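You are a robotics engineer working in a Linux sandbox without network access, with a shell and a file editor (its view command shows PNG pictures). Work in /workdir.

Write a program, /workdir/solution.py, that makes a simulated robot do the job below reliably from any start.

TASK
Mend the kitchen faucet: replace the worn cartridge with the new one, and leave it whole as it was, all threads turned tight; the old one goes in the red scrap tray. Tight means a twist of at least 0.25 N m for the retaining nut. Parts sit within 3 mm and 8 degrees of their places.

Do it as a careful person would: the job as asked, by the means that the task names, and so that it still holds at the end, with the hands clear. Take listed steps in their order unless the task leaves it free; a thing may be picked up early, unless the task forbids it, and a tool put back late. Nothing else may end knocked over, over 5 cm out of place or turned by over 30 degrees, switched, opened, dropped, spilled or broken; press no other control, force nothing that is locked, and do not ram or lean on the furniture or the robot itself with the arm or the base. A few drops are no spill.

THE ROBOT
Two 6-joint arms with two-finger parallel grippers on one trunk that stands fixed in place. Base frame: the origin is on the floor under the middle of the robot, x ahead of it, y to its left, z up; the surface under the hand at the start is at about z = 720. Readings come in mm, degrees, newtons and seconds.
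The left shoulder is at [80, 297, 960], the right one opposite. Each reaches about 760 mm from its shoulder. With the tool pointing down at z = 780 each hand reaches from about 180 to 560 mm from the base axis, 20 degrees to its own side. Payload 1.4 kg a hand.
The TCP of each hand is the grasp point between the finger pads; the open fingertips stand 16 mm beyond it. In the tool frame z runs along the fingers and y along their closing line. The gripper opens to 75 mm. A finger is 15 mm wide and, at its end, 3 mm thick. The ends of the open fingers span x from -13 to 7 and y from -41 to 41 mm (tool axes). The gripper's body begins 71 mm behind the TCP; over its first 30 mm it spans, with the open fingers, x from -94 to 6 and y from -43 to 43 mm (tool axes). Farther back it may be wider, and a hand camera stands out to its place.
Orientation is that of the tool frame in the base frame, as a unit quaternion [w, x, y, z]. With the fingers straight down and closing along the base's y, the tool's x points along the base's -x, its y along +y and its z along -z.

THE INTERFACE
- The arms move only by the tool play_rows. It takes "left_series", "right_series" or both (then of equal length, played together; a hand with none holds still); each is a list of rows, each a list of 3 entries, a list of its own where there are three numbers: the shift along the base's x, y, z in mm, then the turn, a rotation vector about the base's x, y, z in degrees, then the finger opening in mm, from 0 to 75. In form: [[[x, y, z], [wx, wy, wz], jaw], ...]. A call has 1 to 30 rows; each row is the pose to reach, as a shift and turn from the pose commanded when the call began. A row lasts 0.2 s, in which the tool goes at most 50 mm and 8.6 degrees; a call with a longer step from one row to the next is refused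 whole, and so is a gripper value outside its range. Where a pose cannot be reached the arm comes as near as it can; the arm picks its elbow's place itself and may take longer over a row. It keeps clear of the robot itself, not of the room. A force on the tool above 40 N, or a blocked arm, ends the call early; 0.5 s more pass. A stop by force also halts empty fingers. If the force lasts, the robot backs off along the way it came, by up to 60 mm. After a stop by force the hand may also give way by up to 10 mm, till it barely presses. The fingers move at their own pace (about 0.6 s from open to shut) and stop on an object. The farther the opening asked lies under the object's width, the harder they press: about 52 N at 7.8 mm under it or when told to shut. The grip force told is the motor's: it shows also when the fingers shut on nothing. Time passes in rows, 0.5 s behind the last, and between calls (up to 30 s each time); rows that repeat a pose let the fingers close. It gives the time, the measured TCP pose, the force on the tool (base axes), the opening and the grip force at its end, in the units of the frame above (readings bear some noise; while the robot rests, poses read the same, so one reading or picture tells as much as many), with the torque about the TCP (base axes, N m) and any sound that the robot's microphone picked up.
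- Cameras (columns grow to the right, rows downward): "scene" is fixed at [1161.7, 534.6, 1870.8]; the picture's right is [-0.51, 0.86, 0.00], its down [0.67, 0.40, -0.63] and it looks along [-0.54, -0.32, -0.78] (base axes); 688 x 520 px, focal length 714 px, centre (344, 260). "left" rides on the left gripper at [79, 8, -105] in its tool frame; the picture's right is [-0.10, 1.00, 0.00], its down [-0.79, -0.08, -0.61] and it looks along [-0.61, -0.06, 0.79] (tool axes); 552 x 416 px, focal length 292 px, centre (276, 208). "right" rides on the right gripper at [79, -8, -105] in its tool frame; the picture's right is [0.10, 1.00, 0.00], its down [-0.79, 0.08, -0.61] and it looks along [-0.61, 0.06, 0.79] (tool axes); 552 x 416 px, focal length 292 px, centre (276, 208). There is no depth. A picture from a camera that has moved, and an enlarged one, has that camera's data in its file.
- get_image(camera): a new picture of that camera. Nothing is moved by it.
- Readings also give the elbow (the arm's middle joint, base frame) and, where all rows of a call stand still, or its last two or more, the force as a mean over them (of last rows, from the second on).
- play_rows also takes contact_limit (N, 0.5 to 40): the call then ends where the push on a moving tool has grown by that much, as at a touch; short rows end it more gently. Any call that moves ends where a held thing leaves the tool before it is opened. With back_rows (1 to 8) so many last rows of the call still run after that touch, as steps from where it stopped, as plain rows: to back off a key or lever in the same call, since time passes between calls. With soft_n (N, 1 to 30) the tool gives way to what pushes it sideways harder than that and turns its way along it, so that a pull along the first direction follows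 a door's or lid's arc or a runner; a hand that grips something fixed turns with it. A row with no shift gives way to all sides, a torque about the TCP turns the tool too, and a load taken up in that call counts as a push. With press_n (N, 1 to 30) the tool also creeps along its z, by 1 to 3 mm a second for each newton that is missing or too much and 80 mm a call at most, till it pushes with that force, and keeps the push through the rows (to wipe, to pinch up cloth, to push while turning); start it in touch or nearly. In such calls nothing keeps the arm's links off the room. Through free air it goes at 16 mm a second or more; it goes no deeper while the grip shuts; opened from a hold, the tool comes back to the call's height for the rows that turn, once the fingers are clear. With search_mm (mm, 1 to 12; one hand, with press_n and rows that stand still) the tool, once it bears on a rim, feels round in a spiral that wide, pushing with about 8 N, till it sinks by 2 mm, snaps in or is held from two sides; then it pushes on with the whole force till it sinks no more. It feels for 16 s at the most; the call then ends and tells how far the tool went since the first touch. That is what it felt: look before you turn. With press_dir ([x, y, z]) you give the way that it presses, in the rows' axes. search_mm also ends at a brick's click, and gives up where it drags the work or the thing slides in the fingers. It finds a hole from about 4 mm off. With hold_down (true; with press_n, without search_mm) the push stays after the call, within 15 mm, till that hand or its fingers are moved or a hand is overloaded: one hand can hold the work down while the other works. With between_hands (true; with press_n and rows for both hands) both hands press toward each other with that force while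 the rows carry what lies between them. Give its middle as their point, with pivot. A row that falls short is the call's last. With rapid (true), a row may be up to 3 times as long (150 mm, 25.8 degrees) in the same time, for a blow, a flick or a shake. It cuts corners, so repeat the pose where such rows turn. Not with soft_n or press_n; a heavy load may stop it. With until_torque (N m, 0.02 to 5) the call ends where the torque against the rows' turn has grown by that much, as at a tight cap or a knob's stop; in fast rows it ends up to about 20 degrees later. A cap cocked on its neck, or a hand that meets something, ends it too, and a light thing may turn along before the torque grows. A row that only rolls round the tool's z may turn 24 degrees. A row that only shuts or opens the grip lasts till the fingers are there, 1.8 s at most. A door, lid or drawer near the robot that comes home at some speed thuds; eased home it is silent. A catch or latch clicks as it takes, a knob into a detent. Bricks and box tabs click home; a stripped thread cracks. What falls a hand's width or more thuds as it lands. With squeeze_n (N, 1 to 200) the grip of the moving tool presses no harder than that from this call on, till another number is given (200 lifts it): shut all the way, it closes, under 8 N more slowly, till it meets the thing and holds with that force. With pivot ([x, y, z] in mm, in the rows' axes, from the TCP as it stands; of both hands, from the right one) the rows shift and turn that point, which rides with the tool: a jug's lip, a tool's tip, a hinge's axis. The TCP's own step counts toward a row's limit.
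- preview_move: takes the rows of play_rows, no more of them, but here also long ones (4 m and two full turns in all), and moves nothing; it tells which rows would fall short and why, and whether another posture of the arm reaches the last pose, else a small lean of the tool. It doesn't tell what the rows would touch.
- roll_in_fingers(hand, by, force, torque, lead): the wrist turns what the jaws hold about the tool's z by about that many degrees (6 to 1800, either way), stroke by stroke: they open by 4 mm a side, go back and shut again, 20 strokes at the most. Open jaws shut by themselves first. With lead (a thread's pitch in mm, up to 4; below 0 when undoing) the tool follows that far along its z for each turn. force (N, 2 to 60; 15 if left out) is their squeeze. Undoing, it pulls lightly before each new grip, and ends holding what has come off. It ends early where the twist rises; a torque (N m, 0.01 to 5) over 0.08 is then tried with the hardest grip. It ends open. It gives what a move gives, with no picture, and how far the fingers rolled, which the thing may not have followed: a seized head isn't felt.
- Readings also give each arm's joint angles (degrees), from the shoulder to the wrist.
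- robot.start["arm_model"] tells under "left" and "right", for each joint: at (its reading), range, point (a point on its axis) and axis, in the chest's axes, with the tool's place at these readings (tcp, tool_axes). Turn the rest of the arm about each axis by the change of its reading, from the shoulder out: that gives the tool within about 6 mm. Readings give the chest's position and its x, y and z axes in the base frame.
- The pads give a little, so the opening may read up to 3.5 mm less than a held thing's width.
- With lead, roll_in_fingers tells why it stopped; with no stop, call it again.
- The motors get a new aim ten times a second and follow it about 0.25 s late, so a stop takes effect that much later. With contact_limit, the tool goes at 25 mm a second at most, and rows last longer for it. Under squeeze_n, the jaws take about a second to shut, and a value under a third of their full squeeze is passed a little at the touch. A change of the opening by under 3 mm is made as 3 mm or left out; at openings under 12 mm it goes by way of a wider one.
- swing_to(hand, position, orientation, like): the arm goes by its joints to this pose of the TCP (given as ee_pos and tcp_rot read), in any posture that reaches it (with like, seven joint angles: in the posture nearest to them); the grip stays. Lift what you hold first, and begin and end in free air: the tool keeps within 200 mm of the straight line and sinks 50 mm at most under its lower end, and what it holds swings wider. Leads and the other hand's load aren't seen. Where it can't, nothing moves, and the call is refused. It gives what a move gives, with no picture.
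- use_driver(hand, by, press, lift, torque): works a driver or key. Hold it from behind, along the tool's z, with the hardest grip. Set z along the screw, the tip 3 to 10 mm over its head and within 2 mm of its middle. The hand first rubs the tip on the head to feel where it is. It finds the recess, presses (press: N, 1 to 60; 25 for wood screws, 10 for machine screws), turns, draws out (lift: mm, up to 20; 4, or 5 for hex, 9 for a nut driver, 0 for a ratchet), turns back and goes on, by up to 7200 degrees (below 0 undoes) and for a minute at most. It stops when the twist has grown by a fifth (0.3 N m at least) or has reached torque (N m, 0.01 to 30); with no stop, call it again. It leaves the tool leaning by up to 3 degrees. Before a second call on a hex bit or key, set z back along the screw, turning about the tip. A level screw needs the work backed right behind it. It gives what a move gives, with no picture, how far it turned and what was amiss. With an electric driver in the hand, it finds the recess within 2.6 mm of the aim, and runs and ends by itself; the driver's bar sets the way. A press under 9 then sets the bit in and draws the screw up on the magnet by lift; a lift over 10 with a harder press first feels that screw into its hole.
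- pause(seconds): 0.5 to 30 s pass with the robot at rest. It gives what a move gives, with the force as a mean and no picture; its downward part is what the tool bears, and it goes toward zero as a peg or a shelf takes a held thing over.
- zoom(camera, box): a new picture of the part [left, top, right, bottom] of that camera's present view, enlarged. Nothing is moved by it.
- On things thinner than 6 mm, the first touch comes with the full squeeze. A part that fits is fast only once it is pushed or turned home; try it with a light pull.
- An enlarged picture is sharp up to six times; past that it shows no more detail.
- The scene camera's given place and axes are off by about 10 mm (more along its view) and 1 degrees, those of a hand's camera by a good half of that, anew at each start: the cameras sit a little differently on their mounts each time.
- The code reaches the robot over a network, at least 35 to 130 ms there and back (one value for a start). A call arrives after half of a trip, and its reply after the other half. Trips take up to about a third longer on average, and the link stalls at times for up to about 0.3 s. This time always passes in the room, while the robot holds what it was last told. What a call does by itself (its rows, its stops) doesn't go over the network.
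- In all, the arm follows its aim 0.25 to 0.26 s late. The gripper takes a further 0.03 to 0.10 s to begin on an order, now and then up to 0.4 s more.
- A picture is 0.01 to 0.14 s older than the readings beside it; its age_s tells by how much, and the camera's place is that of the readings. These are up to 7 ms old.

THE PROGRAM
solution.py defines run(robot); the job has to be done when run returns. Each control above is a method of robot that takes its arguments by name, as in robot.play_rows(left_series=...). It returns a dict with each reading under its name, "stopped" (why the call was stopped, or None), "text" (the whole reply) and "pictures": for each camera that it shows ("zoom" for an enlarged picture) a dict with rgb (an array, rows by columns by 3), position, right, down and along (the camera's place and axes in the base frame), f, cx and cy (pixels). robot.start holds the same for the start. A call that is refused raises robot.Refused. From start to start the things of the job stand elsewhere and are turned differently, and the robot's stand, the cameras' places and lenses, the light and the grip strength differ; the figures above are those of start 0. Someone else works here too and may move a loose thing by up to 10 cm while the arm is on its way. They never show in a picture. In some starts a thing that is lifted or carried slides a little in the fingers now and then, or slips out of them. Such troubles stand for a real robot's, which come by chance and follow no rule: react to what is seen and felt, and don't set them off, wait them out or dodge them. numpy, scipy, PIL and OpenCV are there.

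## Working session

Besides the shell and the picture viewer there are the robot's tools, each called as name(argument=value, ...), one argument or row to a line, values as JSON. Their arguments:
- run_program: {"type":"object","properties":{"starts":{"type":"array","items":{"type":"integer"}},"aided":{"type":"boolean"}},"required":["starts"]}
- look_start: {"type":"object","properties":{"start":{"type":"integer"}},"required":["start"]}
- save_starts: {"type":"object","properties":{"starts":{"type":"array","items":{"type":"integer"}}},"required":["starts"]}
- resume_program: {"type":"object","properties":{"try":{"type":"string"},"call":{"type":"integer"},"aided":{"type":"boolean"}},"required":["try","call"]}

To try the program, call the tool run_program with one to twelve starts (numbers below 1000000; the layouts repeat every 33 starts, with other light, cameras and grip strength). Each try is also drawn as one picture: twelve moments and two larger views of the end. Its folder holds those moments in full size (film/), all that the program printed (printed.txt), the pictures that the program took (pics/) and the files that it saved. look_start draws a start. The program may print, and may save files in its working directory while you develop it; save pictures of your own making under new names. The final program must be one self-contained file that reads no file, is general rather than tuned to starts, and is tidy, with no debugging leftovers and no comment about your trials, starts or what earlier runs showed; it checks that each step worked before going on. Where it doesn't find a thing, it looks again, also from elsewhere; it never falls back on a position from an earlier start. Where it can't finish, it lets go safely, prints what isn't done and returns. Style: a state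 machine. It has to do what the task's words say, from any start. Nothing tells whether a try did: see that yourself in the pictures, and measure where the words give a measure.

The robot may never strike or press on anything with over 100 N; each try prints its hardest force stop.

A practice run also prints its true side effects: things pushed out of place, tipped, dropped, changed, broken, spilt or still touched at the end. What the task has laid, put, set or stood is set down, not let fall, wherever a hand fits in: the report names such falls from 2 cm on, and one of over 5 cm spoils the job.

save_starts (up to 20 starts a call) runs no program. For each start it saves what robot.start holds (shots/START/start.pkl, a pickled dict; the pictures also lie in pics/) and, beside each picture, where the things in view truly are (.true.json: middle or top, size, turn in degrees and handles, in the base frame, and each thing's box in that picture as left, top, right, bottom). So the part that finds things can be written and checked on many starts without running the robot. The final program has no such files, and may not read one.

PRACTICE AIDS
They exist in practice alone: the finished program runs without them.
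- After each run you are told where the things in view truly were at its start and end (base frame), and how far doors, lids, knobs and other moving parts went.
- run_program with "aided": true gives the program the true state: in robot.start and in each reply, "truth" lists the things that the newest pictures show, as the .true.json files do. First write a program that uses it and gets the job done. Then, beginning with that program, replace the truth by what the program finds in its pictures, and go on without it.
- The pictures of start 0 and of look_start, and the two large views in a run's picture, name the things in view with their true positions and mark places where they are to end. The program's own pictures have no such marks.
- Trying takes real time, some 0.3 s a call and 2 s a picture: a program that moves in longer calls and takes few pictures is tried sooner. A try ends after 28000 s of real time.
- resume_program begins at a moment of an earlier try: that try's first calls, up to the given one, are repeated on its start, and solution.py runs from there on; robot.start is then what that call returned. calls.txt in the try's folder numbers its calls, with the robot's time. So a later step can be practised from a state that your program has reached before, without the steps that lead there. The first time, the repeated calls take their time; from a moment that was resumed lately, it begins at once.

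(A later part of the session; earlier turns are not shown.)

View /workdir/runs/036_start24/film.png

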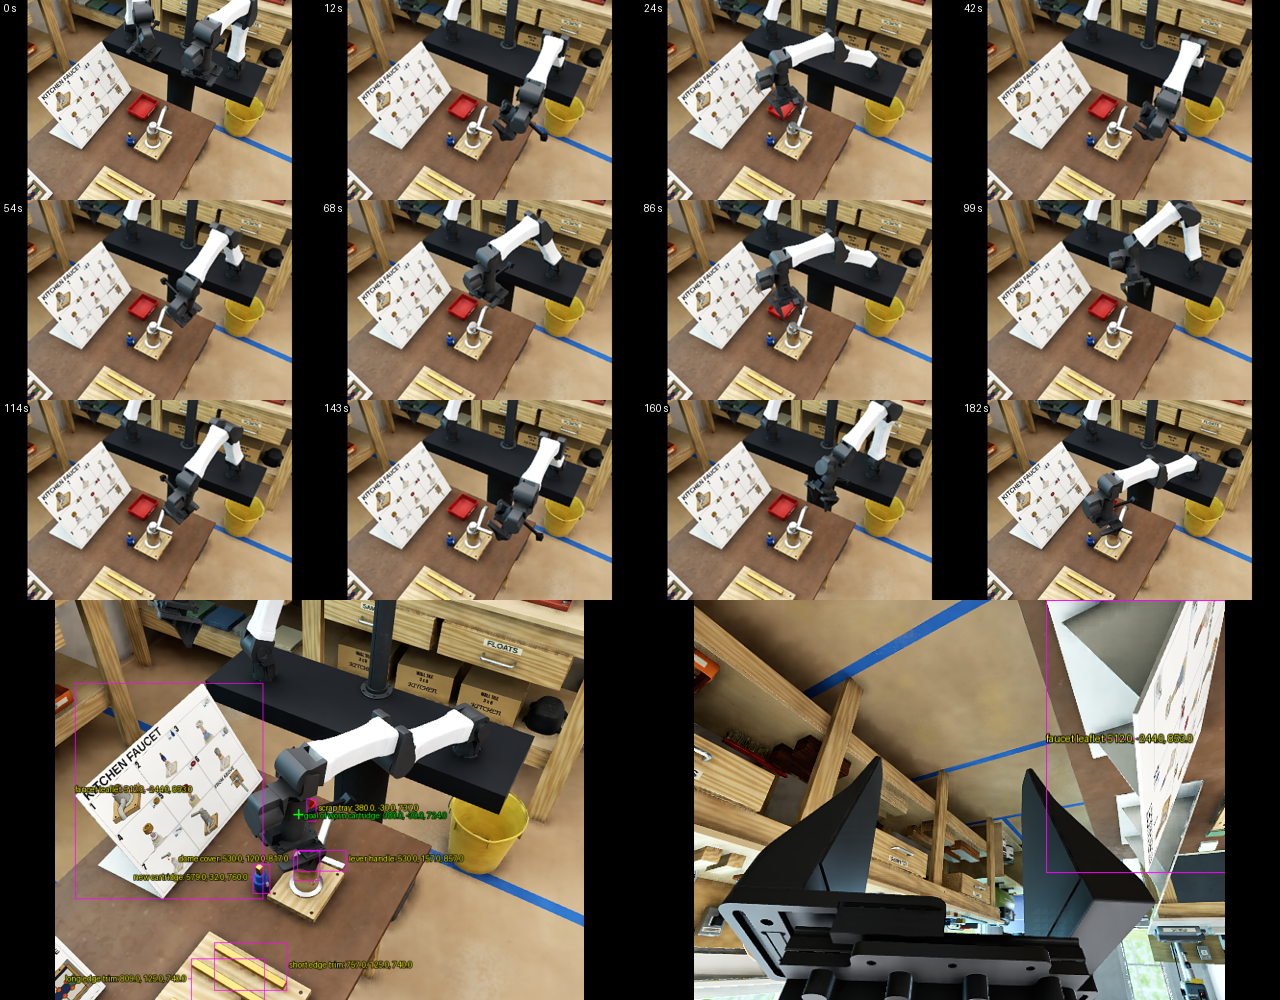

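```bash
cd /workdir; ls runs/036_start24 runs/036_start24/pics | head -60; cut -c1-260 runs/036_start24/calls.txt | sed -n 28,90p; cat dev/hooks.py; cat dev/sol.sh dev/lg.py dev/show.py dev/pick.py
```

```text
runs/036_start24:
calls.txt
film
film.png
pics
printed.txt
solution.py

runs/036_start24/pics:
000_left.json
000_left.png
000_right.json
000_right.png
000_scene.json
000_scene.png
004_left.json
004_left.png
006_zoom.json
006_zoom.png
009_zoom.json
009_zoom.png
012_zoom.json
012_zoom.png
015_zoom.json
015_zoom.png
020_left.json
020_left.png
022_zoom.json
022_zoom.png
025_zoom.json
025_zoom.png
028_zoom.json
028_zoom.png
030_zoom.json
030_zoom.png
033_zoom.json
033_zoom.png
036_zoom.json
036_zoom.png
039_zoom.json
039_zoom.png
042_left.json
042_left.png
044_zoom.json
044_zoom.png
047_zoom.json
047_zoom.png
049_zoom.json
049_zoom.png
052_zoom.json
052_zoom.png
057_left.json
057_left.png
059_zoom.json
059_zoom.png
062_zoom.json
062_zoom.png
064_zoom.json
064_zoom.png
067_zoom.json
28 59.2 s play_rows
29 59.2 s zoom
30 68.5 s play_rows
31 68.5 s get_image
32 71.1 s play_rows
33 71.1 s zoom
34 74.3 s play_rows
35 74.3 s zoom
36 79.2 s play_rows
37 79.2 s zoom
38 85.5 s play_rows
39 85.6 s zoom
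40 89.5 s play_rows
41 90.8 s play_rows
42 93.4 s play_rows
43 93.5 s get_image
44 95.8 s play_rows
45 95.8 s zoom
46 98.9 s play_rows
47 98.9 s zoom
48 103.5 s play_rows
49 103.6 s zoom
50 106.8 s play_rows
51 106.8 s zoom
52 113.6 s play_rows
53 114.4 s play_rows
54 114.4 s zoom
55 119.3 s play_rows
56 119.3 s zoom
57 124.2 s play_rows
58 124.2 s zoom
59 134.3 s play_rows
60 134.4 s get_image
61 137.0 s play_rows
62 137.0 s get_image
63 139.4 s play_rows
64 139.5 s get_image
65 142.8 s play_rows
66 142.9 s zoom
67 146.0 s play_rows
68 146.1 s zoom
69 150.7 s play_rows
70 150.7 s zoom
71 154.1 s play_rows
72 157.2 s play_rows
73 157.3 s get_image
74 159.8 s play_rows
75 159.9 s zoom
76 163.0 s play_rows
77 163.1 s zoom
78 168.1 s play_rows
79 168.2 s zoom
80 174.5 s play_rows
81 174.6 s zoom
82 178.8 s play_rows
83 179.4 s play_rows
84 180.5 s play_rows
85 181.8 s play_rows
"""Dev wrapper: builds the program from src/, logs calls, keeps views, allows resuming."""
import json,sys,os,glob,pickle,types,time,traceback
import numpy as np, cv2
np.set_printoptions(precision=2, suppress=True, linewidth=220)
def build(): return ''.join(open(f).read() for f in sorted(glob.glob('/workdir/src/*.py')))
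def module(text=None):
    M=types.ModuleType('prog'); sys.modules['prog']=M
    text=text or build(); open('/tmp/prog_%d.py'%os.getpid(),'w').write(text)
    exec(compile(text,'/tmp/prog_%d.py'%os.getpid(),'exec'),M.__dict__); return M
def log(*a):
    with open('log.txt','a') as f: print(*a,file=f)
class Proxy:
    def __init__(s,robot): s.r=robot; s.start=robot.start; s.Refused=robot.Refused; s.n=0; s.seen={}; s.truth={}
    def __getattr__(s,name):
        f=getattr(s.r,name)
        def call(**kw):
            r=f(**kw); s.n+=1; s.kw=kw
            for t in r.get('truth') or []: s.truth[t['name']]=t
            return r
        return call
def callers():
    L=[f.name for f in traceback.extract_stack() if 'prog_' in f.filename or f.filename.endswith('solution.py')]
    return '/'.join([n for n in L if n not in('run','play','follow','move','nudge','<module>','<lambda>','<listcomp>','match','bring','travel')][-2:])
def hook(M):
    play=M.Arm.play
    def p(s,poses,**o):
        try: return play(s,poses,**o)
        finally:
            r=s.reply; T=s.tool; e=M.tool_reading(r)[:3,3]-poses[-1][:3,3]
            extra=[l[:60]+(l[60:] if "reach" in l else "") for l in r['text'].split('\n') if not l.startswith(('left_','right_','chest','t:','left joints'))]
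            log('#%d %.0fs'%(s.robot.n,r['t']),callers(),'p',T[:3,3].round(1),M.hand_angles(T).round(1),'e',e.round(1),'F',r['left_ft_force'],'Mz',r['left_moment'][2],'gap',r['left_finger_gap'],*extra)
    M.Arm.play=p
    look=M.Arm.look; M.VIEWS=[]
    def l(s,*a,**k):
        v=look(s,*a,**k); v.n=s.robot.n
        M.VIEWS.append(dict(n=v.n,focal=v.focal,centre=v.centre,joints=v.joints,gap=v.gap,reading=v.reading,tool=v.tool,camera=v.camera,who=callers(),truth=dict(s.robot.truth)))
        pickle.dump(M.VIEWS,open('views.pkl','wb')); return v
    M.Arm.look=l
    M.FITS=[]; tr=M.track
    def t(view,shape,frame,spread,others=(),*a,**k):
        t0=time.time(); fr,sc=tr(view,shape,frame,spread,others,*a,**k)
        P=M.visible_edges(view,shape,fr,others)[0]; M.FITS.append((view.n,view.pixels(P),sc,isinstance(shape,M.Group)))
        pickle.dump(M.FITS,open('fits.pkl','wb'))
        log('    fit@%d'%view.n,callers(),'group' if isinstance(shape,M.Group) else '',fr[:3,3].round(2),M.Rotation.from_matrix(fr[:3,:3]).as_euler('ZYX',degrees=True).round(1),'score %.2f n %d'%(sc,len(P)))
        return fr,sc
    M.track=t
def views(M,run,start='*'):
    d=glob.glob('/workdir/runs/%03d_start%s'%(run,start))[0]; V=pickle.load(open(d+'/views.pkl','rb'))
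    fs=sorted([f for f in glob.glob(d+'/pics/*.png') if '/000_' not in f and ('left' in f or 'zoom' in f) and json.load(open(f[:-4]+'.json')).get('position',[0,0,1500])[2]<1300],key=lambda f:int(os.path.basename(f).split('_')[0]))[-len(V):]
    js=sorted(glob.glob(d+'/job_*.pkl')); gains=getattr(pickle.load(open(js[0],'rb')).arm.model,'gains',1) if js else 1
    class Lazy(M.View):
        def __init__(o): pass
        def __getattr__(o,k):
            if k not in('rgb','smooth','fields'): raise AttributeError(k)
            o.rgb=(cv2.imread(o.file)[:,:,::-1]*gains).astype('f4'); o.smooth=cv2.GaussianBlur(o.rgb,(0,0),.7); o.fields={}; return getattr(o,k)
        def free(o):
            for k in('rgb','smooth','fields'): o.__dict__.pop(k,None)
    out=[]
    for v,f in zip(V,fs):
        o=Lazy(); o.__dict__.update(v); o.file=f; out.append(o)
    return out
def jobs(M,run,start):
    """(call, file) of each saved state."""
    return [(int(os.path.basename(f)[4:8]),f) for f in sorted(glob.glob('/workdir/runs/%03d_start%s/job_*.pkl'%(run,start)))]
def load(M,f):
    job=pickle.load(open(f,'rb')); job.planner.__dict__.setdefault('tried',[])
    for p,q in zip(job.scene.parts,M.Scene(job.arm).parts):
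        keep={k:getattr(p,k) for k in ('frame','lost','key_votes')}; p.__dict__.update(q.__dict__); p.__dict__.update(keep)
    return job
def job_at(M,run,start,n): return load(M,[f for k,f in jobs(M,run,start) if k<n][-1])

def old_views(M,run,gap=75):
    out=[]; mount=M.pose(np.array([79.5,7.75,-104.55])+[9.54,-3.15,-4.09],M.turn([.616,.476,.085])@M.turn([-28.45,-31.33,91.76]))
    for d in pickle.load(open(glob.glob('/workdir/runs/%03d*/data.pkl'%run)[0],'rb')):
        o=M.View.__new__(M.View); c=d['c']; o.rgb=c['rgb'].astype('f4'); o.smooth=cv2.GaussianBlur(o.rgb,(0,0),.7); o.fields={}
        o.focal=c['f']; o.centre=np.array([c['cx'],c['cy']]); o.gap=gap
        o.camera=M.pose(d['pose'][0]-[480,120,720],d['pose'][1]); o.tool=o.camera@np.linalg.inv(mount); out.append(o)
    return out
def overlay(M,v,items,text='',k=2,im=None):
    if im is None: im=cv2.resize(v.rgb[:,:,::-1].clip(0,255).astype(np.uint8),None,fx=k,fy=k,interpolation=cv2.INTER_CUBIC)
    for i,(sh,fr,oth) in enumerate(items):
        P,_=M.visible_edges(v,sh,fr,oth)
        for u in v.pixels(P): cv2.circle(im,(int(u[0]*k*8-4),int(u[1]*k*8-4)),6*k,[(0,255,0),(255,0,255),(255,255,0)][i%3],-1,cv2.LINE_AA,3)
    cv2.putText(im,text,(5,16*k),0,.5*k,(0,255,255),k)
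    return im
sys.path.insert(0,'/workdir/dev'); from mont import mont
def drive(M,robot,resume=None,stop=None,patch=None,strict=False,each=None):
    """Runs the job state by state; keeps a pickle at each state's start. resume=(try, call)."""
    robot=Proxy(robot)
    if resume:
        job=pickle.load(open(sorted(glob.glob('/workdir/runs/%s/job_%04d_*.pkl'%resume))[-1],'rb')); robot.n=resume[1]
        job.robot=job.arm.robot=robot
        job.planner.__dict__.setdefault('tried',[])
        fresh=M.Scene(job.arm).parts
        for p,q in zip(job.scene.parts,fresh):
            keep={k:getattr(p,k) for k in ('frame','lost','key_votes')}; seat=p.seat; p.__dict__.update(q.__dict__); p.__dict__.update(keep)
    else: job=M.Job(robot)
    if patch: patch(job)
    k=0
    while job.state is not M.State.END:
        job.robot=job.arm.robot=job.mishaps=None; k+=1
        pickle.dump(job,open('job_%04d_%03d.pkl'%(robot.n,k),'wb')); job.robot=job.arm.robot=robot
        job.mishaps=(M.Trouble,ValueError,robot.Refused)
        if each: each(job)
        log('== %d %s %s  [cpu %.0f]'%(robot.n,job.state.name,job.part.name if job.part else '',time.process_time()))
        if stop and stop(job): break
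        n=len(job.troubles); job.advance()
        if len(job.troubles)>n:
            log('!! TROUBLE',repr(job.troubles[-1]))
            if not isinstance(job.troubles[-1],M.Trouble): log(''.join(traceback.format_exception(job.troubles[-1])))
            msg=(job.part.name if job.part else '',str(job.troubles[-1]))
            if msg!=getattr(robot.__dict__.get('last'),'v',None): print('TROUBLE at',robot.n,*msg)
            robot.last=types.SimpleNamespace(v=msg)
            if strict: break
    return job

def dropper(M,names,seed=0):
    """Practice only: lets each named part go once in mid-air, and skips steps that then fail."""
    done=set(); rng=np.random.default_rng(seed); mark={}
    def each(job):
        S,a,p=job.scene,job.arm,job.part; job.mishaps=(M.Trouble,ValueError,job.robot.Refused)
        if job.state is M.State.NEXT_STEP and p and p.name in mark: print('  RECOVERED',p.name,'calls',mark.pop(p.name),job.robot.n)
        if job.state is M.State.GIVE_UP and p.name in mark:
            print('  FAILED',p.name,'calls',mark.pop(p.name),job.robot.n,job.troubles[-1])
            if S.held:
                with M.suppress(M.Trouble): job.lower()
                S.let_go()
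            job.steps=[s for s in job.steps if s[0] is not p]; job.state=M.State.NEXT_STEP
            if p.on_faucet: job.steps=[]
        if job.state in (M.State.PUT_ASIDE,M.State.SCRAP,M.State.MOUNT) and p.name in names and p.name not in done:
            done.add(p.name); rng=np.random.default_rng(int(abs(a.model.fitted[0])*1000)+len(done)+seed)
            with M.suppress(M.Trouble):
                if p.on_faucet: end=job.planner.parking(p,S.grasp,a.gap)[1][:3,3] if p is not S.worn else S.tray.frame[:3,3]
                else: end=S.held_frame[:3,3]
                at=end*rng.uniform(.45,1)*[1,1,0]; y,pi,r=M.hand_angles(a.aim)
                T=M.hand_pose([0,0,0],M.heading(at-a.model.shoulder)+rng.uniform(-30,30),rng.uniform(5,45),rng.uniform(-25,25))
                T=M.shifted(T,at+[0,0,0]); T=M.shifted(T,M.UP*(rng.uniform(70,150)-p.lowest(T@M.inv(S.grasp))))
                S.travel(T)
            p.frame=S.held_frame; a.grip(75); p.lost=True; S.held=None; job.failed=job.state; job.state=M.State.RECOVER; mark[p.name]=job.robot.n
            log('!! DROP',p.name,p.frame[:3,3].round())
    return each
#!/bin/bash
# sol.sh 'drive args'
cat > /workdir/solution.py <<X
exec(open('/workdir/dev/hooks.py').read())
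M=module(); hook(M)
def run(robot):
    drive(M,robot,$1)
X
cd /workdir; python -c "
exec(open('/workdir/dev/hooks.py').read()); M=module()"
"""lg.py run start first last [regex to drop]: compact log."""
import sys,re,glob
d=glob.glob('/workdir/runs/%03d_start%s'%(int(sys.argv[1]),sys.argv[2]))[0]; a,b=int(sys.argv[3]),int(sys.argv[4]); n=0
for l in open(d+'/log.txt'):
    m=re.match(r'\s*(?:#|== |fit@)(\d+)',l); n=int(m.group(1)) if m else n
    if a<=n<=b and not(len(sys.argv)>5 and re.search(sys.argv[5],l)):
        l=re.sub(r'\s+',' ',l).replace('[ ','[').replace(' ]',']').replace('advance/','').replace('look_at/faucet_in ','').replace('. ',' ').replace('.]',']').replace(',','').strip()
        print(l[:210])
"""show.py run start first_call last_call [cols width]: montage of the program's pictures with its fits."""
import sys; exec(open('/workdir/dev/hooks.py').read())
run,start,a,b=int(sys.argv[1]),sys.argv[2],int(sys.argv[3]),int(sys.argv[4]); cols,w=(int(x) for x in (sys.argv[5:7] or (4,490)))
M=module(); d=glob.glob('/workdir/runs/%03d_start%s'%(run,start))[0]
F=pickle.load(open(d+'/fits.pkl','rb')) if os.path.exists(d+'/fits.pkl') else []
ims=[]
for v in views(M,run,start):
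    if not a<=v.n<=b: continue
    im=overlay(M,v,[],'%d %s'%(v.n,v.who)); fs=[f for f in F if f[0]==v.n]
    best=[max(g,key=lambda f:f[2]) for g in ([f for f in fs if f[3]],[f for f in fs if not f[3]]) if g] if 'spot' not in v.who and 'overlook' not in v.who else fs
    for n,U,sc,g in best if not os.environ.get('RAW') else []:
        for u in U: cv2.circle(im,(int(u[0]*16-4),int(u[1]*16-4)),14,(255,0,255) if g else (0,255,0),-1,cv2.LINE_AA,3)
        if len(U): cv2.putText(im,'%.2f'%sc,(int(U[:,0].max()*2),int(U[:,1].mean()*2)),0,1,(255,0,255) if g else (0,255,0),2)
    ims.append(im)
step=max(1,-(-len(ims)//30)); mont(ims[::step],'/workdir/tmp/m.png',cols,w)
"""pick.py cols width run:start:call ...: montage of chosen pictures with fits."""
import sys; exec(open('/workdir/dev/hooks.py').read())
M=module(); ims=[]; cache={}
for a in sys.argv[3:]:
    run,start,n=a.split(':'); run=int(run); n=int(n)
    d=glob.glob('/workdir/runs/%03d_start%s'%(run,start))[0]
    if d not in cache: cache[d]=views(M,run,start),pickle.load(open(d+'/fits.pkl','rb'))
    V,F=cache[d]; v=min(V,key=lambda v:abs(v.n-n))
    im=overlay(M,v,[],'%s:%d %s'%(start,v.n,v.who)); fs=[f for f in F if f[0]==v.n]
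    best=[max(g,key=lambda f:f[2]) for g in ([f for f in fs if f[3]],[f for f in fs if not f[3]]) if g]
    for n,U,sc,g in best if not os.environ.get('RAW') else []:
        for u in U: cv2.circle(im,(int(u[0]*16-4),int(u[1]*16-4)),14,(255,0,255) if g else (0,255,0),-1,cv2.LINE_AA,3)
        if len(U): cv2.putText(im,'%.2f'%sc,(int(U[:,0].max()*2),int(U[:,1].mean()*2)),0,1,(255,0,255) if g else (0,255,0),2)
    ims.append(im)
mont(ims,'/workdir/tmp/m.png',int(sys.argv[1]),int(sys.argv[2]))
```

View /workdir/runs/036_start27/film.png

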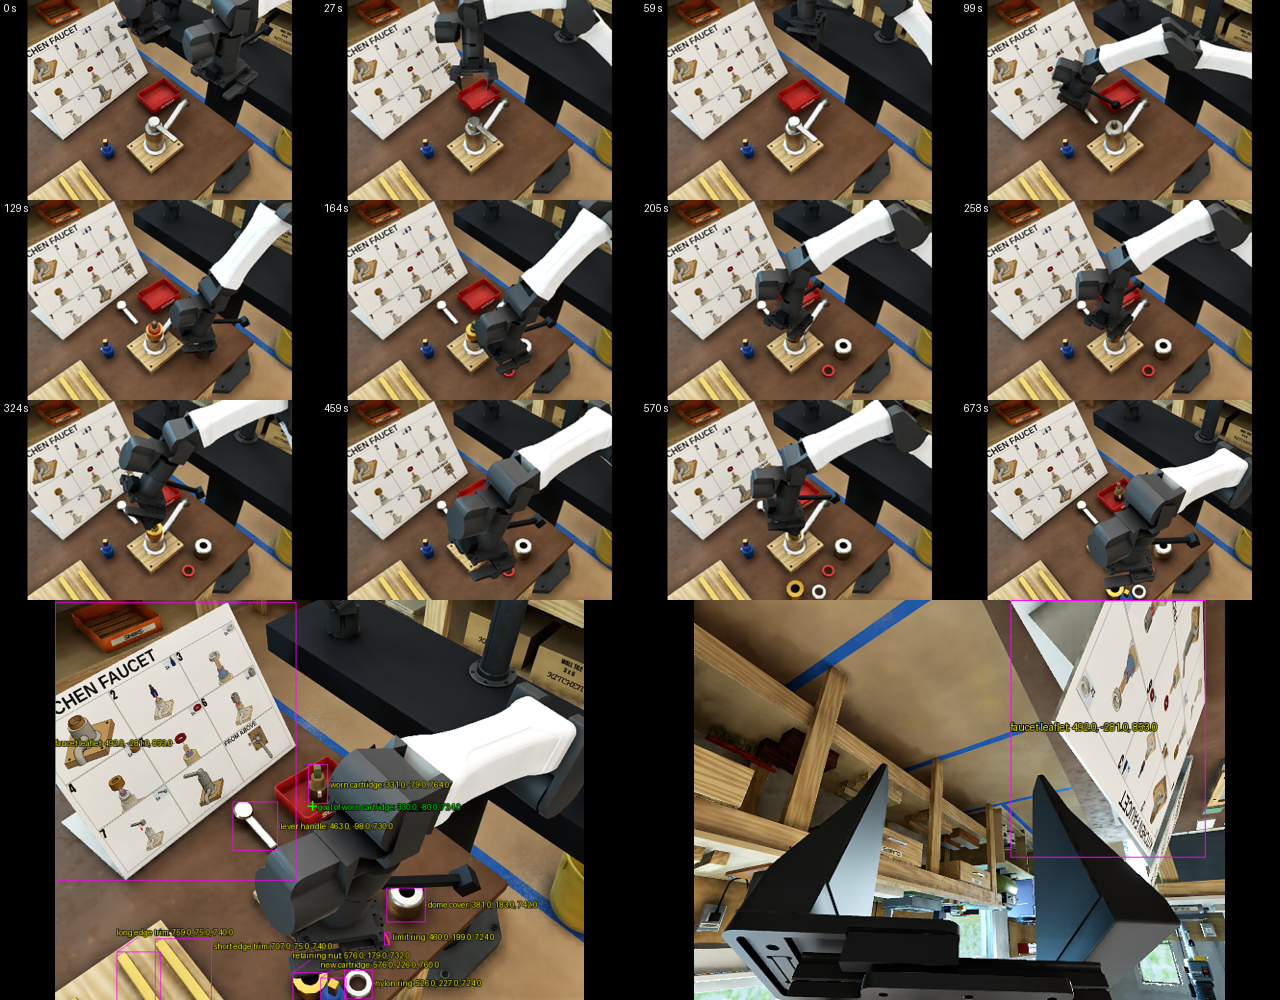

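View /workdir/runs/036_start23/film.png

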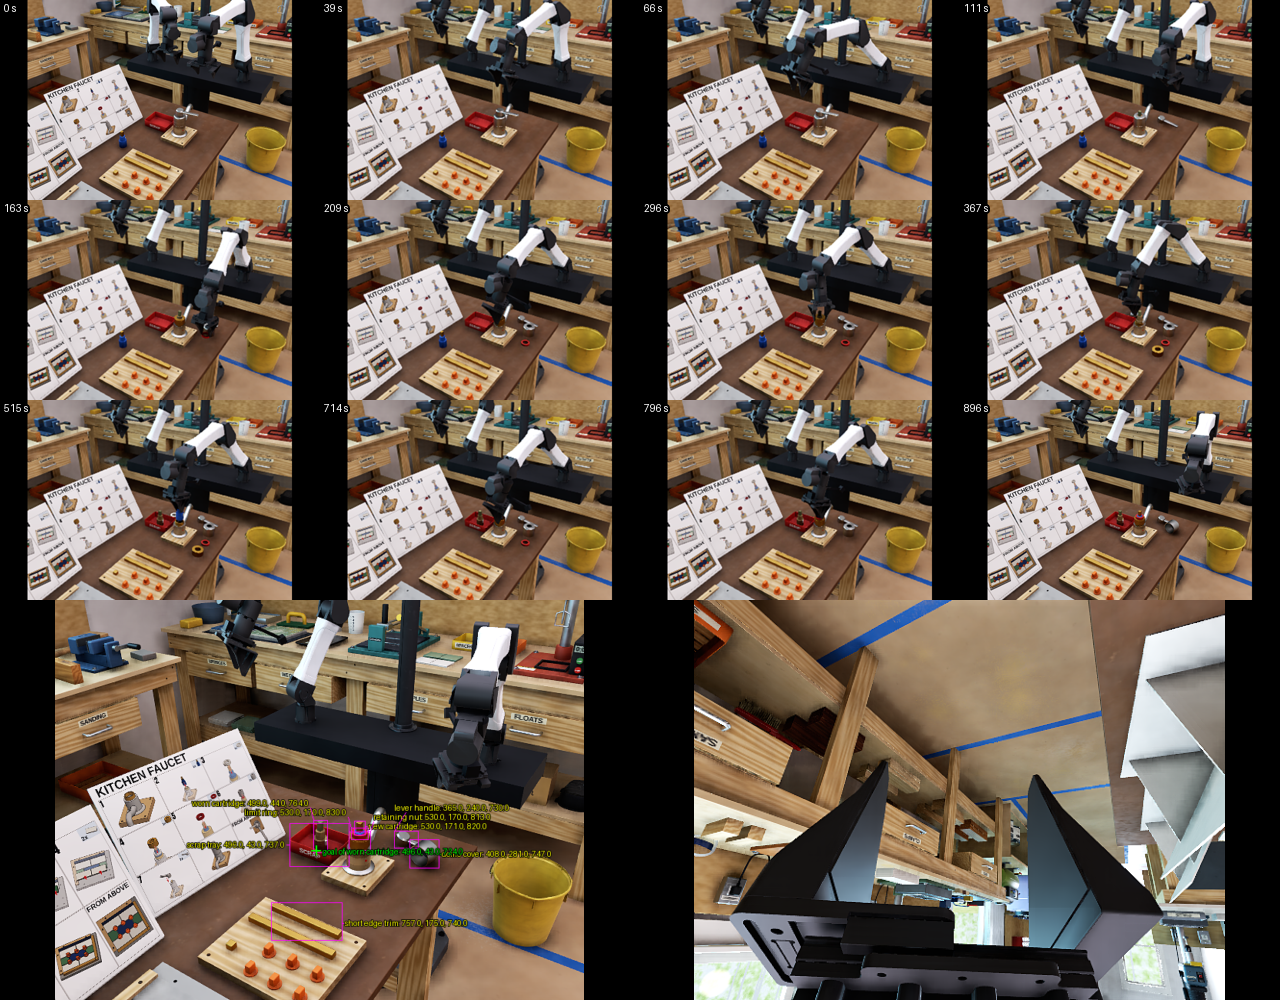

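View /workdir/runs/036_start28/film.png

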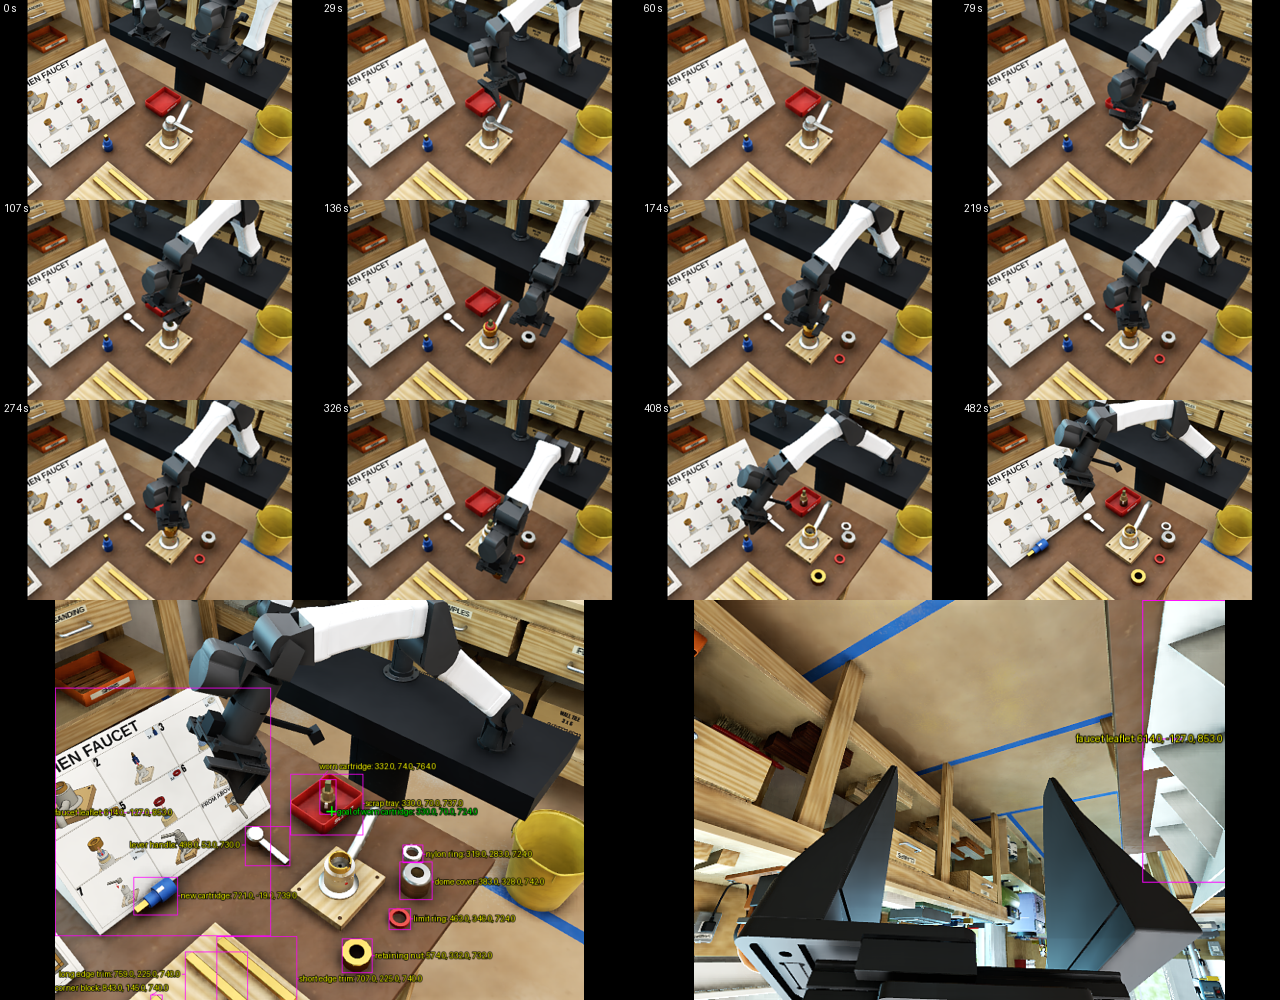

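```bash
cd /workdir; cp solution.py tmp/solution_036.py; bash dev/sol.sh "strict=False"; cat solution.py; sed -n 112,152p src/g_scene.py; cat src/h_plan.py
```

```text
exec(open('/workdir/dev/hooks.py').read())
M=module(); hook(M)
def run(robot):
    drive(M,robot,strict=False)
            self.travel(poses[norm(apart * [1.5, 1, 1, 1.5, 1, 0.6], axis=2).min(1).argmax()])
            tips = apply(self.arm.tool, [[0, -40, 5], [0, 40, 5]])
            views.append(self.arm.look(np.r_[BOARD_HOLES, [120 * UP], tips], 12 + 25 / len(sightings)))
            holes, pixels = find_board_holes(views[-1], np.zeros(3), 45)
            if len(holes) >= 2:
                sightings.append((views[-1], holes, pixels))
                self.model.fit(sightings)
        tips = find_fingertips(views, self.model)
        self.model.fit(sightings, tips)
        marks, sightings = np.r_[BOARD_HOLES, [100 * UP]], []
        for view in views[1:]:
            frame, score = self.faucet_in(view, 5)
            if score > 0.5:
                sightings.append((view, marks, view.pixels(apply(frame, marks))))
        if len(sightings) < 4 or not tips:
            raise Trouble("the faucet could not be measured")
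        self.model.fit(sightings, tips)

    def faucet_in(self, view, reach, unsure=None):
        """Where the faucet, with the parts that are surely on it, stands in a view."""
        self.model.local = np.eye(4)
        view.place(self.model)
        if self.held:
            self.held.frame = view.tool @ inv(self.grasp)
        loose = [part for part in self.others(self.tray)
                 if part in (self.held, self.lever, unsure) or not part.on_faucet]
        faucet = Group(self.solids(*loose))
        hiding = [(part.shape, part.frame) for part in loose]
        frame = search(view, faucet, [np.eye(4)], reach, 1, hiding)
        return track(view, faucet, frame, [reach / 2] * 3 + [reach / 10] * 3, hiding)

    # ---- measuring parts

    def look_at(self, part):
        """An enlarged picture of a part. Near the faucet, all places are set right by it."""
        frame = self.held_frame if part is self.held else part.frame
        points = apply(frame, part.shape.points[::5])
        if norm(frame[:2, 3]) > 15:
            return self.arm.look(points, 22)
        for _ in range(2):
            view = self.arm.look(np.r_[points, BOARD_HOLES[2:], 28 * along(np.arange(0, 360, 45)) + 70 * UP], 8)
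# ---------------------------------------------------------------- choosing grasps and places

class Planner:
    """Chooses among hand poses by their effort: a sum of what makes each one awkward."""

    USUAL, REGRASP = 5.0, 14.0
    STEEPEST_FOR_MOUNTING = 34.0

    def __init__(self, scene):
        self.scene, self.model = scene, scene.model
        self.tried = []

    def effort(self, tools, part, on_faucet, opening=None, slack=0):
        """The effort of each tool pose; infinite where it is out of reach or too near to something."""
        shape, tools = tools.shape[:-2], tools.reshape(-1, 4, 4)
        hand = hand_balls(opening or opening_for(part.width))
        balls = placed(tools, hand)
        heights = balls[..., 2] - balls[..., 3]
        swept = np.concatenate([balls, placed(stand_off(tools), hand)], 1)
        room = np.min([heights[:, -5:].min(1) - 4, (swept[..., 0] - swept[..., 3]).min(1) - self.model.front,
                       clearance(swept, self.scene.obstacles(part, not on_faucet, slack)) + slack], 0)
        possible = (room > 1) & (heights.min(1) > -1) & (tools[:, 2, 2] < -0.3)
        ease = np.zeros(len(tools))
        if possible.any():
            lifted = shifted(tools[possible], 65 * UP) if on_faucet else stand_off(tools[possible])
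            ease[possible] = np.minimum(self.model.ease(tools[possible]), self.model.ease(lifted) + 4)
        yaw, pitch, roll = hand_angles(tools).T
        aside = wrapped(yaw - heading((tools[:, :3, 3] - self.model.shoulder).T))
        effort = ((np.maximum(25 - ease, 0) / 6) ** 2 + (np.maximum(18 - room, 0) / 4) ** 2
                  + (aside / 45) ** 2 + ((pitch - 14) / 12) ** 2 + (roll / 20) ** 2
                  + on_faucet * 2 * np.maximum(pitch - self.STEEPEST_FOR_MOUNTING, 0))
        return np.where(ease > 4, effort, np.inf).reshape(shape)

    def repetition(self, tools):
        """An extra effort for poses like those from which the part has been tried for before."""
        return sum(8 * np.exp(-(((tools - tool)[..., :3, :] / [0.5, 0.5, 0.5, 40]) ** 2).sum((-2, -1)))
                   for tool in self.tried)

    @staticmethod
    def twisting(part, goal):
        """The extra effort of bringing a part to its goal with another heading. Round ones go back as they were."""
        if goal is not part.seat:
            return 0.0
        return np.inf if part.keyed else 0.0 if part.period else 5.0

    def grasp(self, part, goal=None):
        """The best way to take a part: the tool's pose in the part's frame, the width gripped and the opening.

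        The pose where the part is to go is kept in mind. In a tight spot the fingers open less.
        """
        for play, slack in ((20, 0), (10, 2), (10, 4), (10, 7)):
            if part.fallen:
                grasps, widths, effort = self.righting_grasps(part, play, slack)
            else:
                grasps, widths = part.grasps, part.widths
                tools = part.frame @ grasps
                effort = self.effort(tools, part, part.on_faucet, opening_for(part.width, play), slack)
                effort += self.repetition(tools)
                if goal is not None:
                    later = self.effort(goal @ grasps, part, goal is part.seat)
                    later = np.minimum(later, later.min(0) + self.twisting(part, goal))
                    effort += np.minimum(later, later.min() + self.REGRASP)
            if np.isfinite(effort.min()):
                best = np.unravel_index(effort.argmin(), effort.shape)
                self.tried.append(part.frame @ grasps[best])
                return grasps[best], widths[best], opening_for(widths[best], play)
        raise Trouble(f"the hand cannot get at the {part.name}")

    def fallen_grasps(self, part, frame, play=20, slack=0):
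        """Grasps on a fallen part, their widths and efforts, and the least efforts of putting it down again."""
        floor, found = max(part.lowest(frame), 0), []
        for point, line, width in part.handles:
            line = frame[:3, :3] @ line
            if abs(line[2]) > 0.72:
                continue
            square = hand_pose(apply(frame, point), heading(line) - 90, 0, np.degrees(np.arcsin(line[2])))
            tools = np.array([square @ pose(rotation=turn([0, -pitch, 0])) @ pose(-PAD) for pitch in range(-40, 61, 5)])
            tools[:, 2, 3] = np.maximum(tools[:, 2, 3], floor + 3 - tools[:, 2, :3] @ FINGERTIP)
            effort = self.effort(tools, part, False, opening_for(width, play), slack) + 40 * line[2] ** 2
            if norm(point - part.balls[0, :3]) > part.balls[0, 3] + 10:
                effort[clearance(placed(tools, hand_balls(width)), part.balls_at(frame)[:1]) < 0] = np.inf
            grasps = inv(frame) @ tools
            found.append((grasps, np.full(len(tools), width), effort + self.repetition(tools),
                          self.landings(part, grasps, width)[0].min(0)))
        return map(np.concatenate, zip(*found))

    def righting_grasps(self, part, play, slack):
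        """Grasps on a fallen part, their widths, and the efforts of taking it so and putting it down better."""
        grasps, widths, taking, landing = self.fallen_grasps(part, part.frame, play, slack)
        effort, weighed = np.full(len(grasps), np.inf), set()
        for i in np.argsort(taking + landing):
            if taking[i] + landing[i] + 2 * self.USUAL < effort.min() and landing[i].round(1) not in weighed:
                weighed.add(landing[i].round(1))
                effort[i] = taking[i] + self.parking(part, grasps[i], widths[i], look_ahead=False)[0]
        return grasps, widths, effort

    def landings(self, part, grasps, width):
        """The ways in which each grasp can bring the part to the table, as near to upright as may be.

        Returns their efforts, the part's direction that is then up, and the one that is up when it has settled.
        """
        easy = grasps[:, :3, :3] @ EASY_UP
        balls = placed(grasps, hand_balls(width + 4) + np.outer([0] * 16 + [6] * 5, [0, 0, 0, 1]))
        options, urgency = [], 90 + 40 * len(self.tried)
        for rest, leeway in part.rests:
            rests = unit(easy * [1, 1, 0] + 1e-6) if abs(rest[0]) > 0.9 else rest + 0 * easy
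            toward = unit(np.cross(np.cross(rests, easy), rests) + 1e-9)
            for off in range(0, leeway + 1, 4):
                ups = np.cos(np.radians(off)) * rests + np.sin(np.radians(off)) * toward
                heights = (balls[..., :3] @ ups[..., None])[..., 0] - balls[..., 3]
                possible = ((heights.min(1) > (ups @ part.shape.points.T).min(1) - 0.5)
                            & ((grasps[:, :3, 2] * ups).sum(1) < -0.32))
                strain = np.degrees(np.arccos(np.clip((ups * easy).sum(1), -1, 1)))
                effort = urgency * (1 - rest[2]) + off + 10 * (off / max(leeway, 1)) ** 2 + (strain / 14) ** 2
                options.append((np.where(possible, effort, np.inf), ups, rests))
        return [np.array(column) for column in zip(*options)]

    def parking(self, part, grasp, width, look_ahead=True):
        """The least effort of putting a held part on the bare table, and its pose there.

        If it cannot be set upright at once, it is laid where the next grasp will be good.
        """
        best = np.inf, None
        landings, ups, rests = (column[:, 0] for column in self.landings(part, grasp[None], width))
        for i in np.argsort(landings):
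            if landings[i] + 2 * self.USUAL >= best[0]:
                break
            frames, effort = self.places(part, grasp, width, ups[i])
            if look_ahead and rests[i, 2] < 0.9:
                fall = np.cross(rests[i], ups[i])
                settling = pose(rotation=turn(np.degrees(np.arcsin(norm(fall))) * unit(fall + 1e-9)))
                for yaw, row in enumerate(effort):
                    order = np.argsort(row)
                    row[order[3:]] = np.inf
                    for spot in order[:3][np.isfinite(row[order[:3]])]:
                        frame = frames[yaw, spot] @ settling
                        _, _, taking, landing = self.fallen_grasps(part, shifted(frame, -part.lowest(frame) * UP))
                        row[spot] += min((taking + landing).min(), 500) / 2
            if landings[i] + effort.min(initial=np.inf) < best[0]:
                best = landings[i] + effort.min(), frames.reshape(-1, 4, 4)[effort.argmin()]
        return best

    def places(self, part, grasp, width, up):
        """Poses on the bare table, by heading and spot, for a held part with this side up; and their efforts."""
        scene, rest = self.scene, part.resting(up)
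        free = 4 * ndimage.distance_transform_edt(scene.bare)
        spots = scene.GRID[::4, ::4][free[::4, ::4] > part.balls[0, 3] + 12]
        yaws = np.arange(-180, 180, 20)
        frames = np.repeat([upright([0, 0, 0], 90 + yaw) @ rest for yaw in yaws], len(spots), 0)
        frames[:, :3, 3] += np.tile(spots, (len(yaws), 1))
        balls = placed(frames, part.balls)
        cells = np.clip(np.round((balls[..., :2] - scene.GRID[0, 0, :2]) / 4).astype(int), 0, len(free) - 1)
        margin = (free[cells[..., 0], cells[..., 1]] - balls[..., 3]).min(1)
        room = clearance(balls * [1, 1, 0, 1], scene.obstacles(part) * [1, 1, 0, 1] + [0, 0, 1, 0])
        steady = up @ part.rests[0][0] > 0.99
        wanted = 30 if steady else 55
        effort = (np.maximum(wanted - margin, 0) / 7) ** 2 + (np.maximum(wanted - room, 0) / 6) ** 2
        if steady:
            effort += np.minimum(room, 120) / 60 + part.keyed * np.minimum(np.repeat(yaws, len(spots)) / 25, 9) ** 2
        possible = (margin > 12) & (room > 12)
        effort[possible] += self.effort(frames[possible] @ grasp, part, False, opening_for(width))
        effort[~possible] = np.inf
        return frames.reshape(len(yaws), -1, 4, 4), effort.reshape(len(yaws), -1)

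    def turned(self, goal):
        """The goal of the held part, turned to suit the hand; None if it is better taken anew."""
        part = self.scene.held
        frames = np.array([goal @ upright([0, 0, 0], yaw) for yaw in range(0, 360, 10)])
        effort = self.effort(frames @ self.scene.grasp, part, goal is part.seat)
        effort[1:] += self.twisting(part, goal)
        least = self.effort(goal @ part.grasps, part, goal is part.seat).min()
        return frames[effort.argmin()] if effort.min() < least + self.REGRASP + 6 else None

    def sweep(self, nut):
        """Poses on the nut, from flat to flat and counter-clockwise, that make up the best stroke."""
        bearing = heading(-self.model.shoulder)
        first = 30 * round((bearing - 90 - heading(nut.frame[:3, 0])) / 30) + heading(nut.frame[:3, 0])
        place = nut.seat[:3, 3] + 3 * UP
        tools = np.array([upright(place, first + yaw) @ nut.grasps[0] for yaw in range(0, 181, 30)])
        effort = self.effort(tools, nut, True)
        strokes = [(effort[start:start + steps + 1, pitch].max() + 20 / steps, start, steps, pitch)
                   for steps in (1, 2, 3, 4) for start in range(7 - steps) for pitch in range(tools.shape[1])]
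        least, start, steps, pitch = min(strokes)
        if not np.isfinite(least):
            raise Trouble("the hand cannot turn the nut")
        return tools[start:start + steps + 1, pitch]
```

run_program(
  starts=[24,27,23,28],
)

```text
start 24: the program ran to its end; ended at 163 s after 105 calls; force stops 3, the hardest at 40 N; side effects: none; picture: runs/037_start24/film.png
truly, at the start (base frame, mm): new cartridge middle [579.0, 32.0, 760.0], turned 174.0 degrees; dome cover middle [530.0, 120.0, 817.0], turned 180.0 degrees; lever handle middle [530.0, 156.0, 857.0], turned 180.0 degrees; red scrap tray top [380.0, -30.0, 724.0], turned 177.0 degrees; scrap tray middle [380.0, -30.0, 737.0], turned 177.0 degrees; faucet leaflet middle [512.0, -244.0, 853.0], turned -178.0 degrees
truly, at the end (base frame, mm): new cartridge middle [579.0, 32.0, 760.0], turned 174.0 degrees; dome cover middle [530.0, 120.0, 817.0], turned 180.0 degrees; lever handle middle [530.0, 156.0, 857.0], turned -180.0 degrees; red scrap tray top [380.0, -30.0, 724.0], turned 177.0 degrees; scrap tray middle [380.0, -30.0, 737.0], turned 177.0 degrees; faucet leaflet middle [512.0, -244.0, 853.0], turned -178.0 degrees
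TROUBLE at 12  the hand met something on its way
TROUBLE at 13  the arm cannot get where it should
TROUBLE at 14  the hand met something on its way
TROUBLE at 31  the faucet could not be measured
TROUBLE at 43  the faucet is nowhere to be seen
Stopped, because the faucet is nowhere to be seen. Not done:
- take the lever off
- take the dome off
- take the limit ring off
- take the nut off
- take the nylon ring off
- put the worn cartridge in the scrap tray
- mount the new cartridge
- mount the nylon ring
- mount the nut
- mount the limit ring
- mount the dome
- mount the lever

start 27: the program ran to its end; ended at 891 s after 487 calls; force stops 2, the hardest at 40 N; side effects: none; picture: runs/037_start27/film.png
truly, at the start (base frame, mm): new cartridge middle [605.0, -13.0, 760.0], turned 47.0 degrees; dome cover middle [480.0, 70.0, 817.0], turned 180.0 degrees; lever handle middle [480.0, 106.0, 857.0], turned -180.0 degrees; red scrap tray top [330.0, -80.0, 724.0], turned 177.0 degrees; scrap tray middle [330.0, -80.0, 737.0], turned 177.0 degrees; faucet leaflet middle [492.0, -281.0, 853.0], turned -172.0 degrees
truly, at the end (base frame, mm): dome cover middle [480.0, 70.0, 817.0], turned -178.0 degrees; lever handle middle [481.0, 106.0, 857.0], turned 179.0 degrees; worn cartridge middle [333.0, -82.0, 764.0], turned 139.0 degrees; red scrap tray top [330.0, -80.0, 724.0], turned 177.0 degrees; scrap tray middle [330.0, -80.0, 737.0], turned 177.0 degrees; faucet leaflet middle [492.0, -281.0, 853.0], turned -172.0 degrees; short edge trim middle [707.0, 75.0, 740.0], turned -90.0 degrees; long edge trim middle [759.0, 75.0, 740.0], turned -90.0 degrees
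TROUBLE at 245 new cartridge the fingers have not got the new cartridge
TROUBLE at 266 new cartridge the hand met something on its way
TROUBLE at 271 new cartridge something is in the place meant for the new cartridge
The faucet is mended, and the worn cartridge is in the scrap tray.

start 23: the program ran to its end; ended at 845 s after 446 calls; force stops 0; side effects: none; picture: runs/037_start23/film.png
truly, at the start (base frame, mm): new cartridge middle [725.0, -8.0, 760.0], turned -83.0 degrees; dome cover middle [530.0, 170.0, 817.0], turned 180.0 degrees; lever handle middle [530.0, 206.0, 857.0], turned 180.0 degrees; red scrap tray top [496.0, 43.0, 724.0], turned 90.0 degrees; scrap tray middle [496.0, 43.0, 737.0], turned 90.0 degrees
truly, at the end (base frame, mm): dome cover middle [530.0, 170.0, 817.0], turned 180.0 degrees; lever handle middle [531.0, 206.0, 857.0], turned 179.0 degrees; worn cartridge middle [498.0, 43.0, 764.0], turned 171.0 degrees; red scrap tray top [496.0, 43.0, 724.0], turned 90.0 degrees; scrap tray middle [496.0, 43.0, 737.0], turned 90.0 degrees; short edge trim middle [757.0, 175.0, 740.0], turned -90.0 degrees; long edge trim middle [809.0, 175.0, 740.0], turned -90.0 degrees
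TROUBLE at 213 new cartridge a part slipped out of the fingers
The faucet is mended, and the worn cartridge is in the scrap tray.

start 28: the program ran to its end; ended at 836 s after 428 calls; force stops 0; side effects: none; picture: runs/037_start28/film.png
truly, at the start (base frame, mm): new cartridge middle [642.0, 58.0, 760.0], turned 81.0 degrees; dome cover middle [480.0, 220.0, 817.0], turned 180.0 degrees; lever handle middle [480.0, 256.0, 857.0], turned 180.0 degrees; red scrap tray top [330.0, 70.0, 724.0], turned 177.0 degrees; scrap tray middle [330.0, 70.0, 737.0], turned 177.0 degrees; faucet leaflet middle [614.0, -127.0, 853.0], turned 178.0 degrees
truly, at the end (base frame, mm): dome cover middle [480.0, 220.0, 817.0], turned 179.0 degrees; lever handle middle [481.0, 256.0, 857.0], turned 180.0 degrees; worn cartridge middle [332.0, 71.0, 764.0], turned 120.0 degrees; red scrap tray top [330.0, 70.0, 724.0], turned 177.0 degrees; scrap tray middle [330.0, 70.0, 737.0], turned 177.0 degrees; short edge trim middle [707.0, 225.0, 740.0], turned -90.0 degrees; long edge trim middle [759.0, 225.0, 740.0], turned -90.0 degrees; faucet leaflet middle [614.0, -127.0, 853.0], turned 178.0 degrees
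The faucet is mended, and the worn cartridge is in the scrap tray.
```

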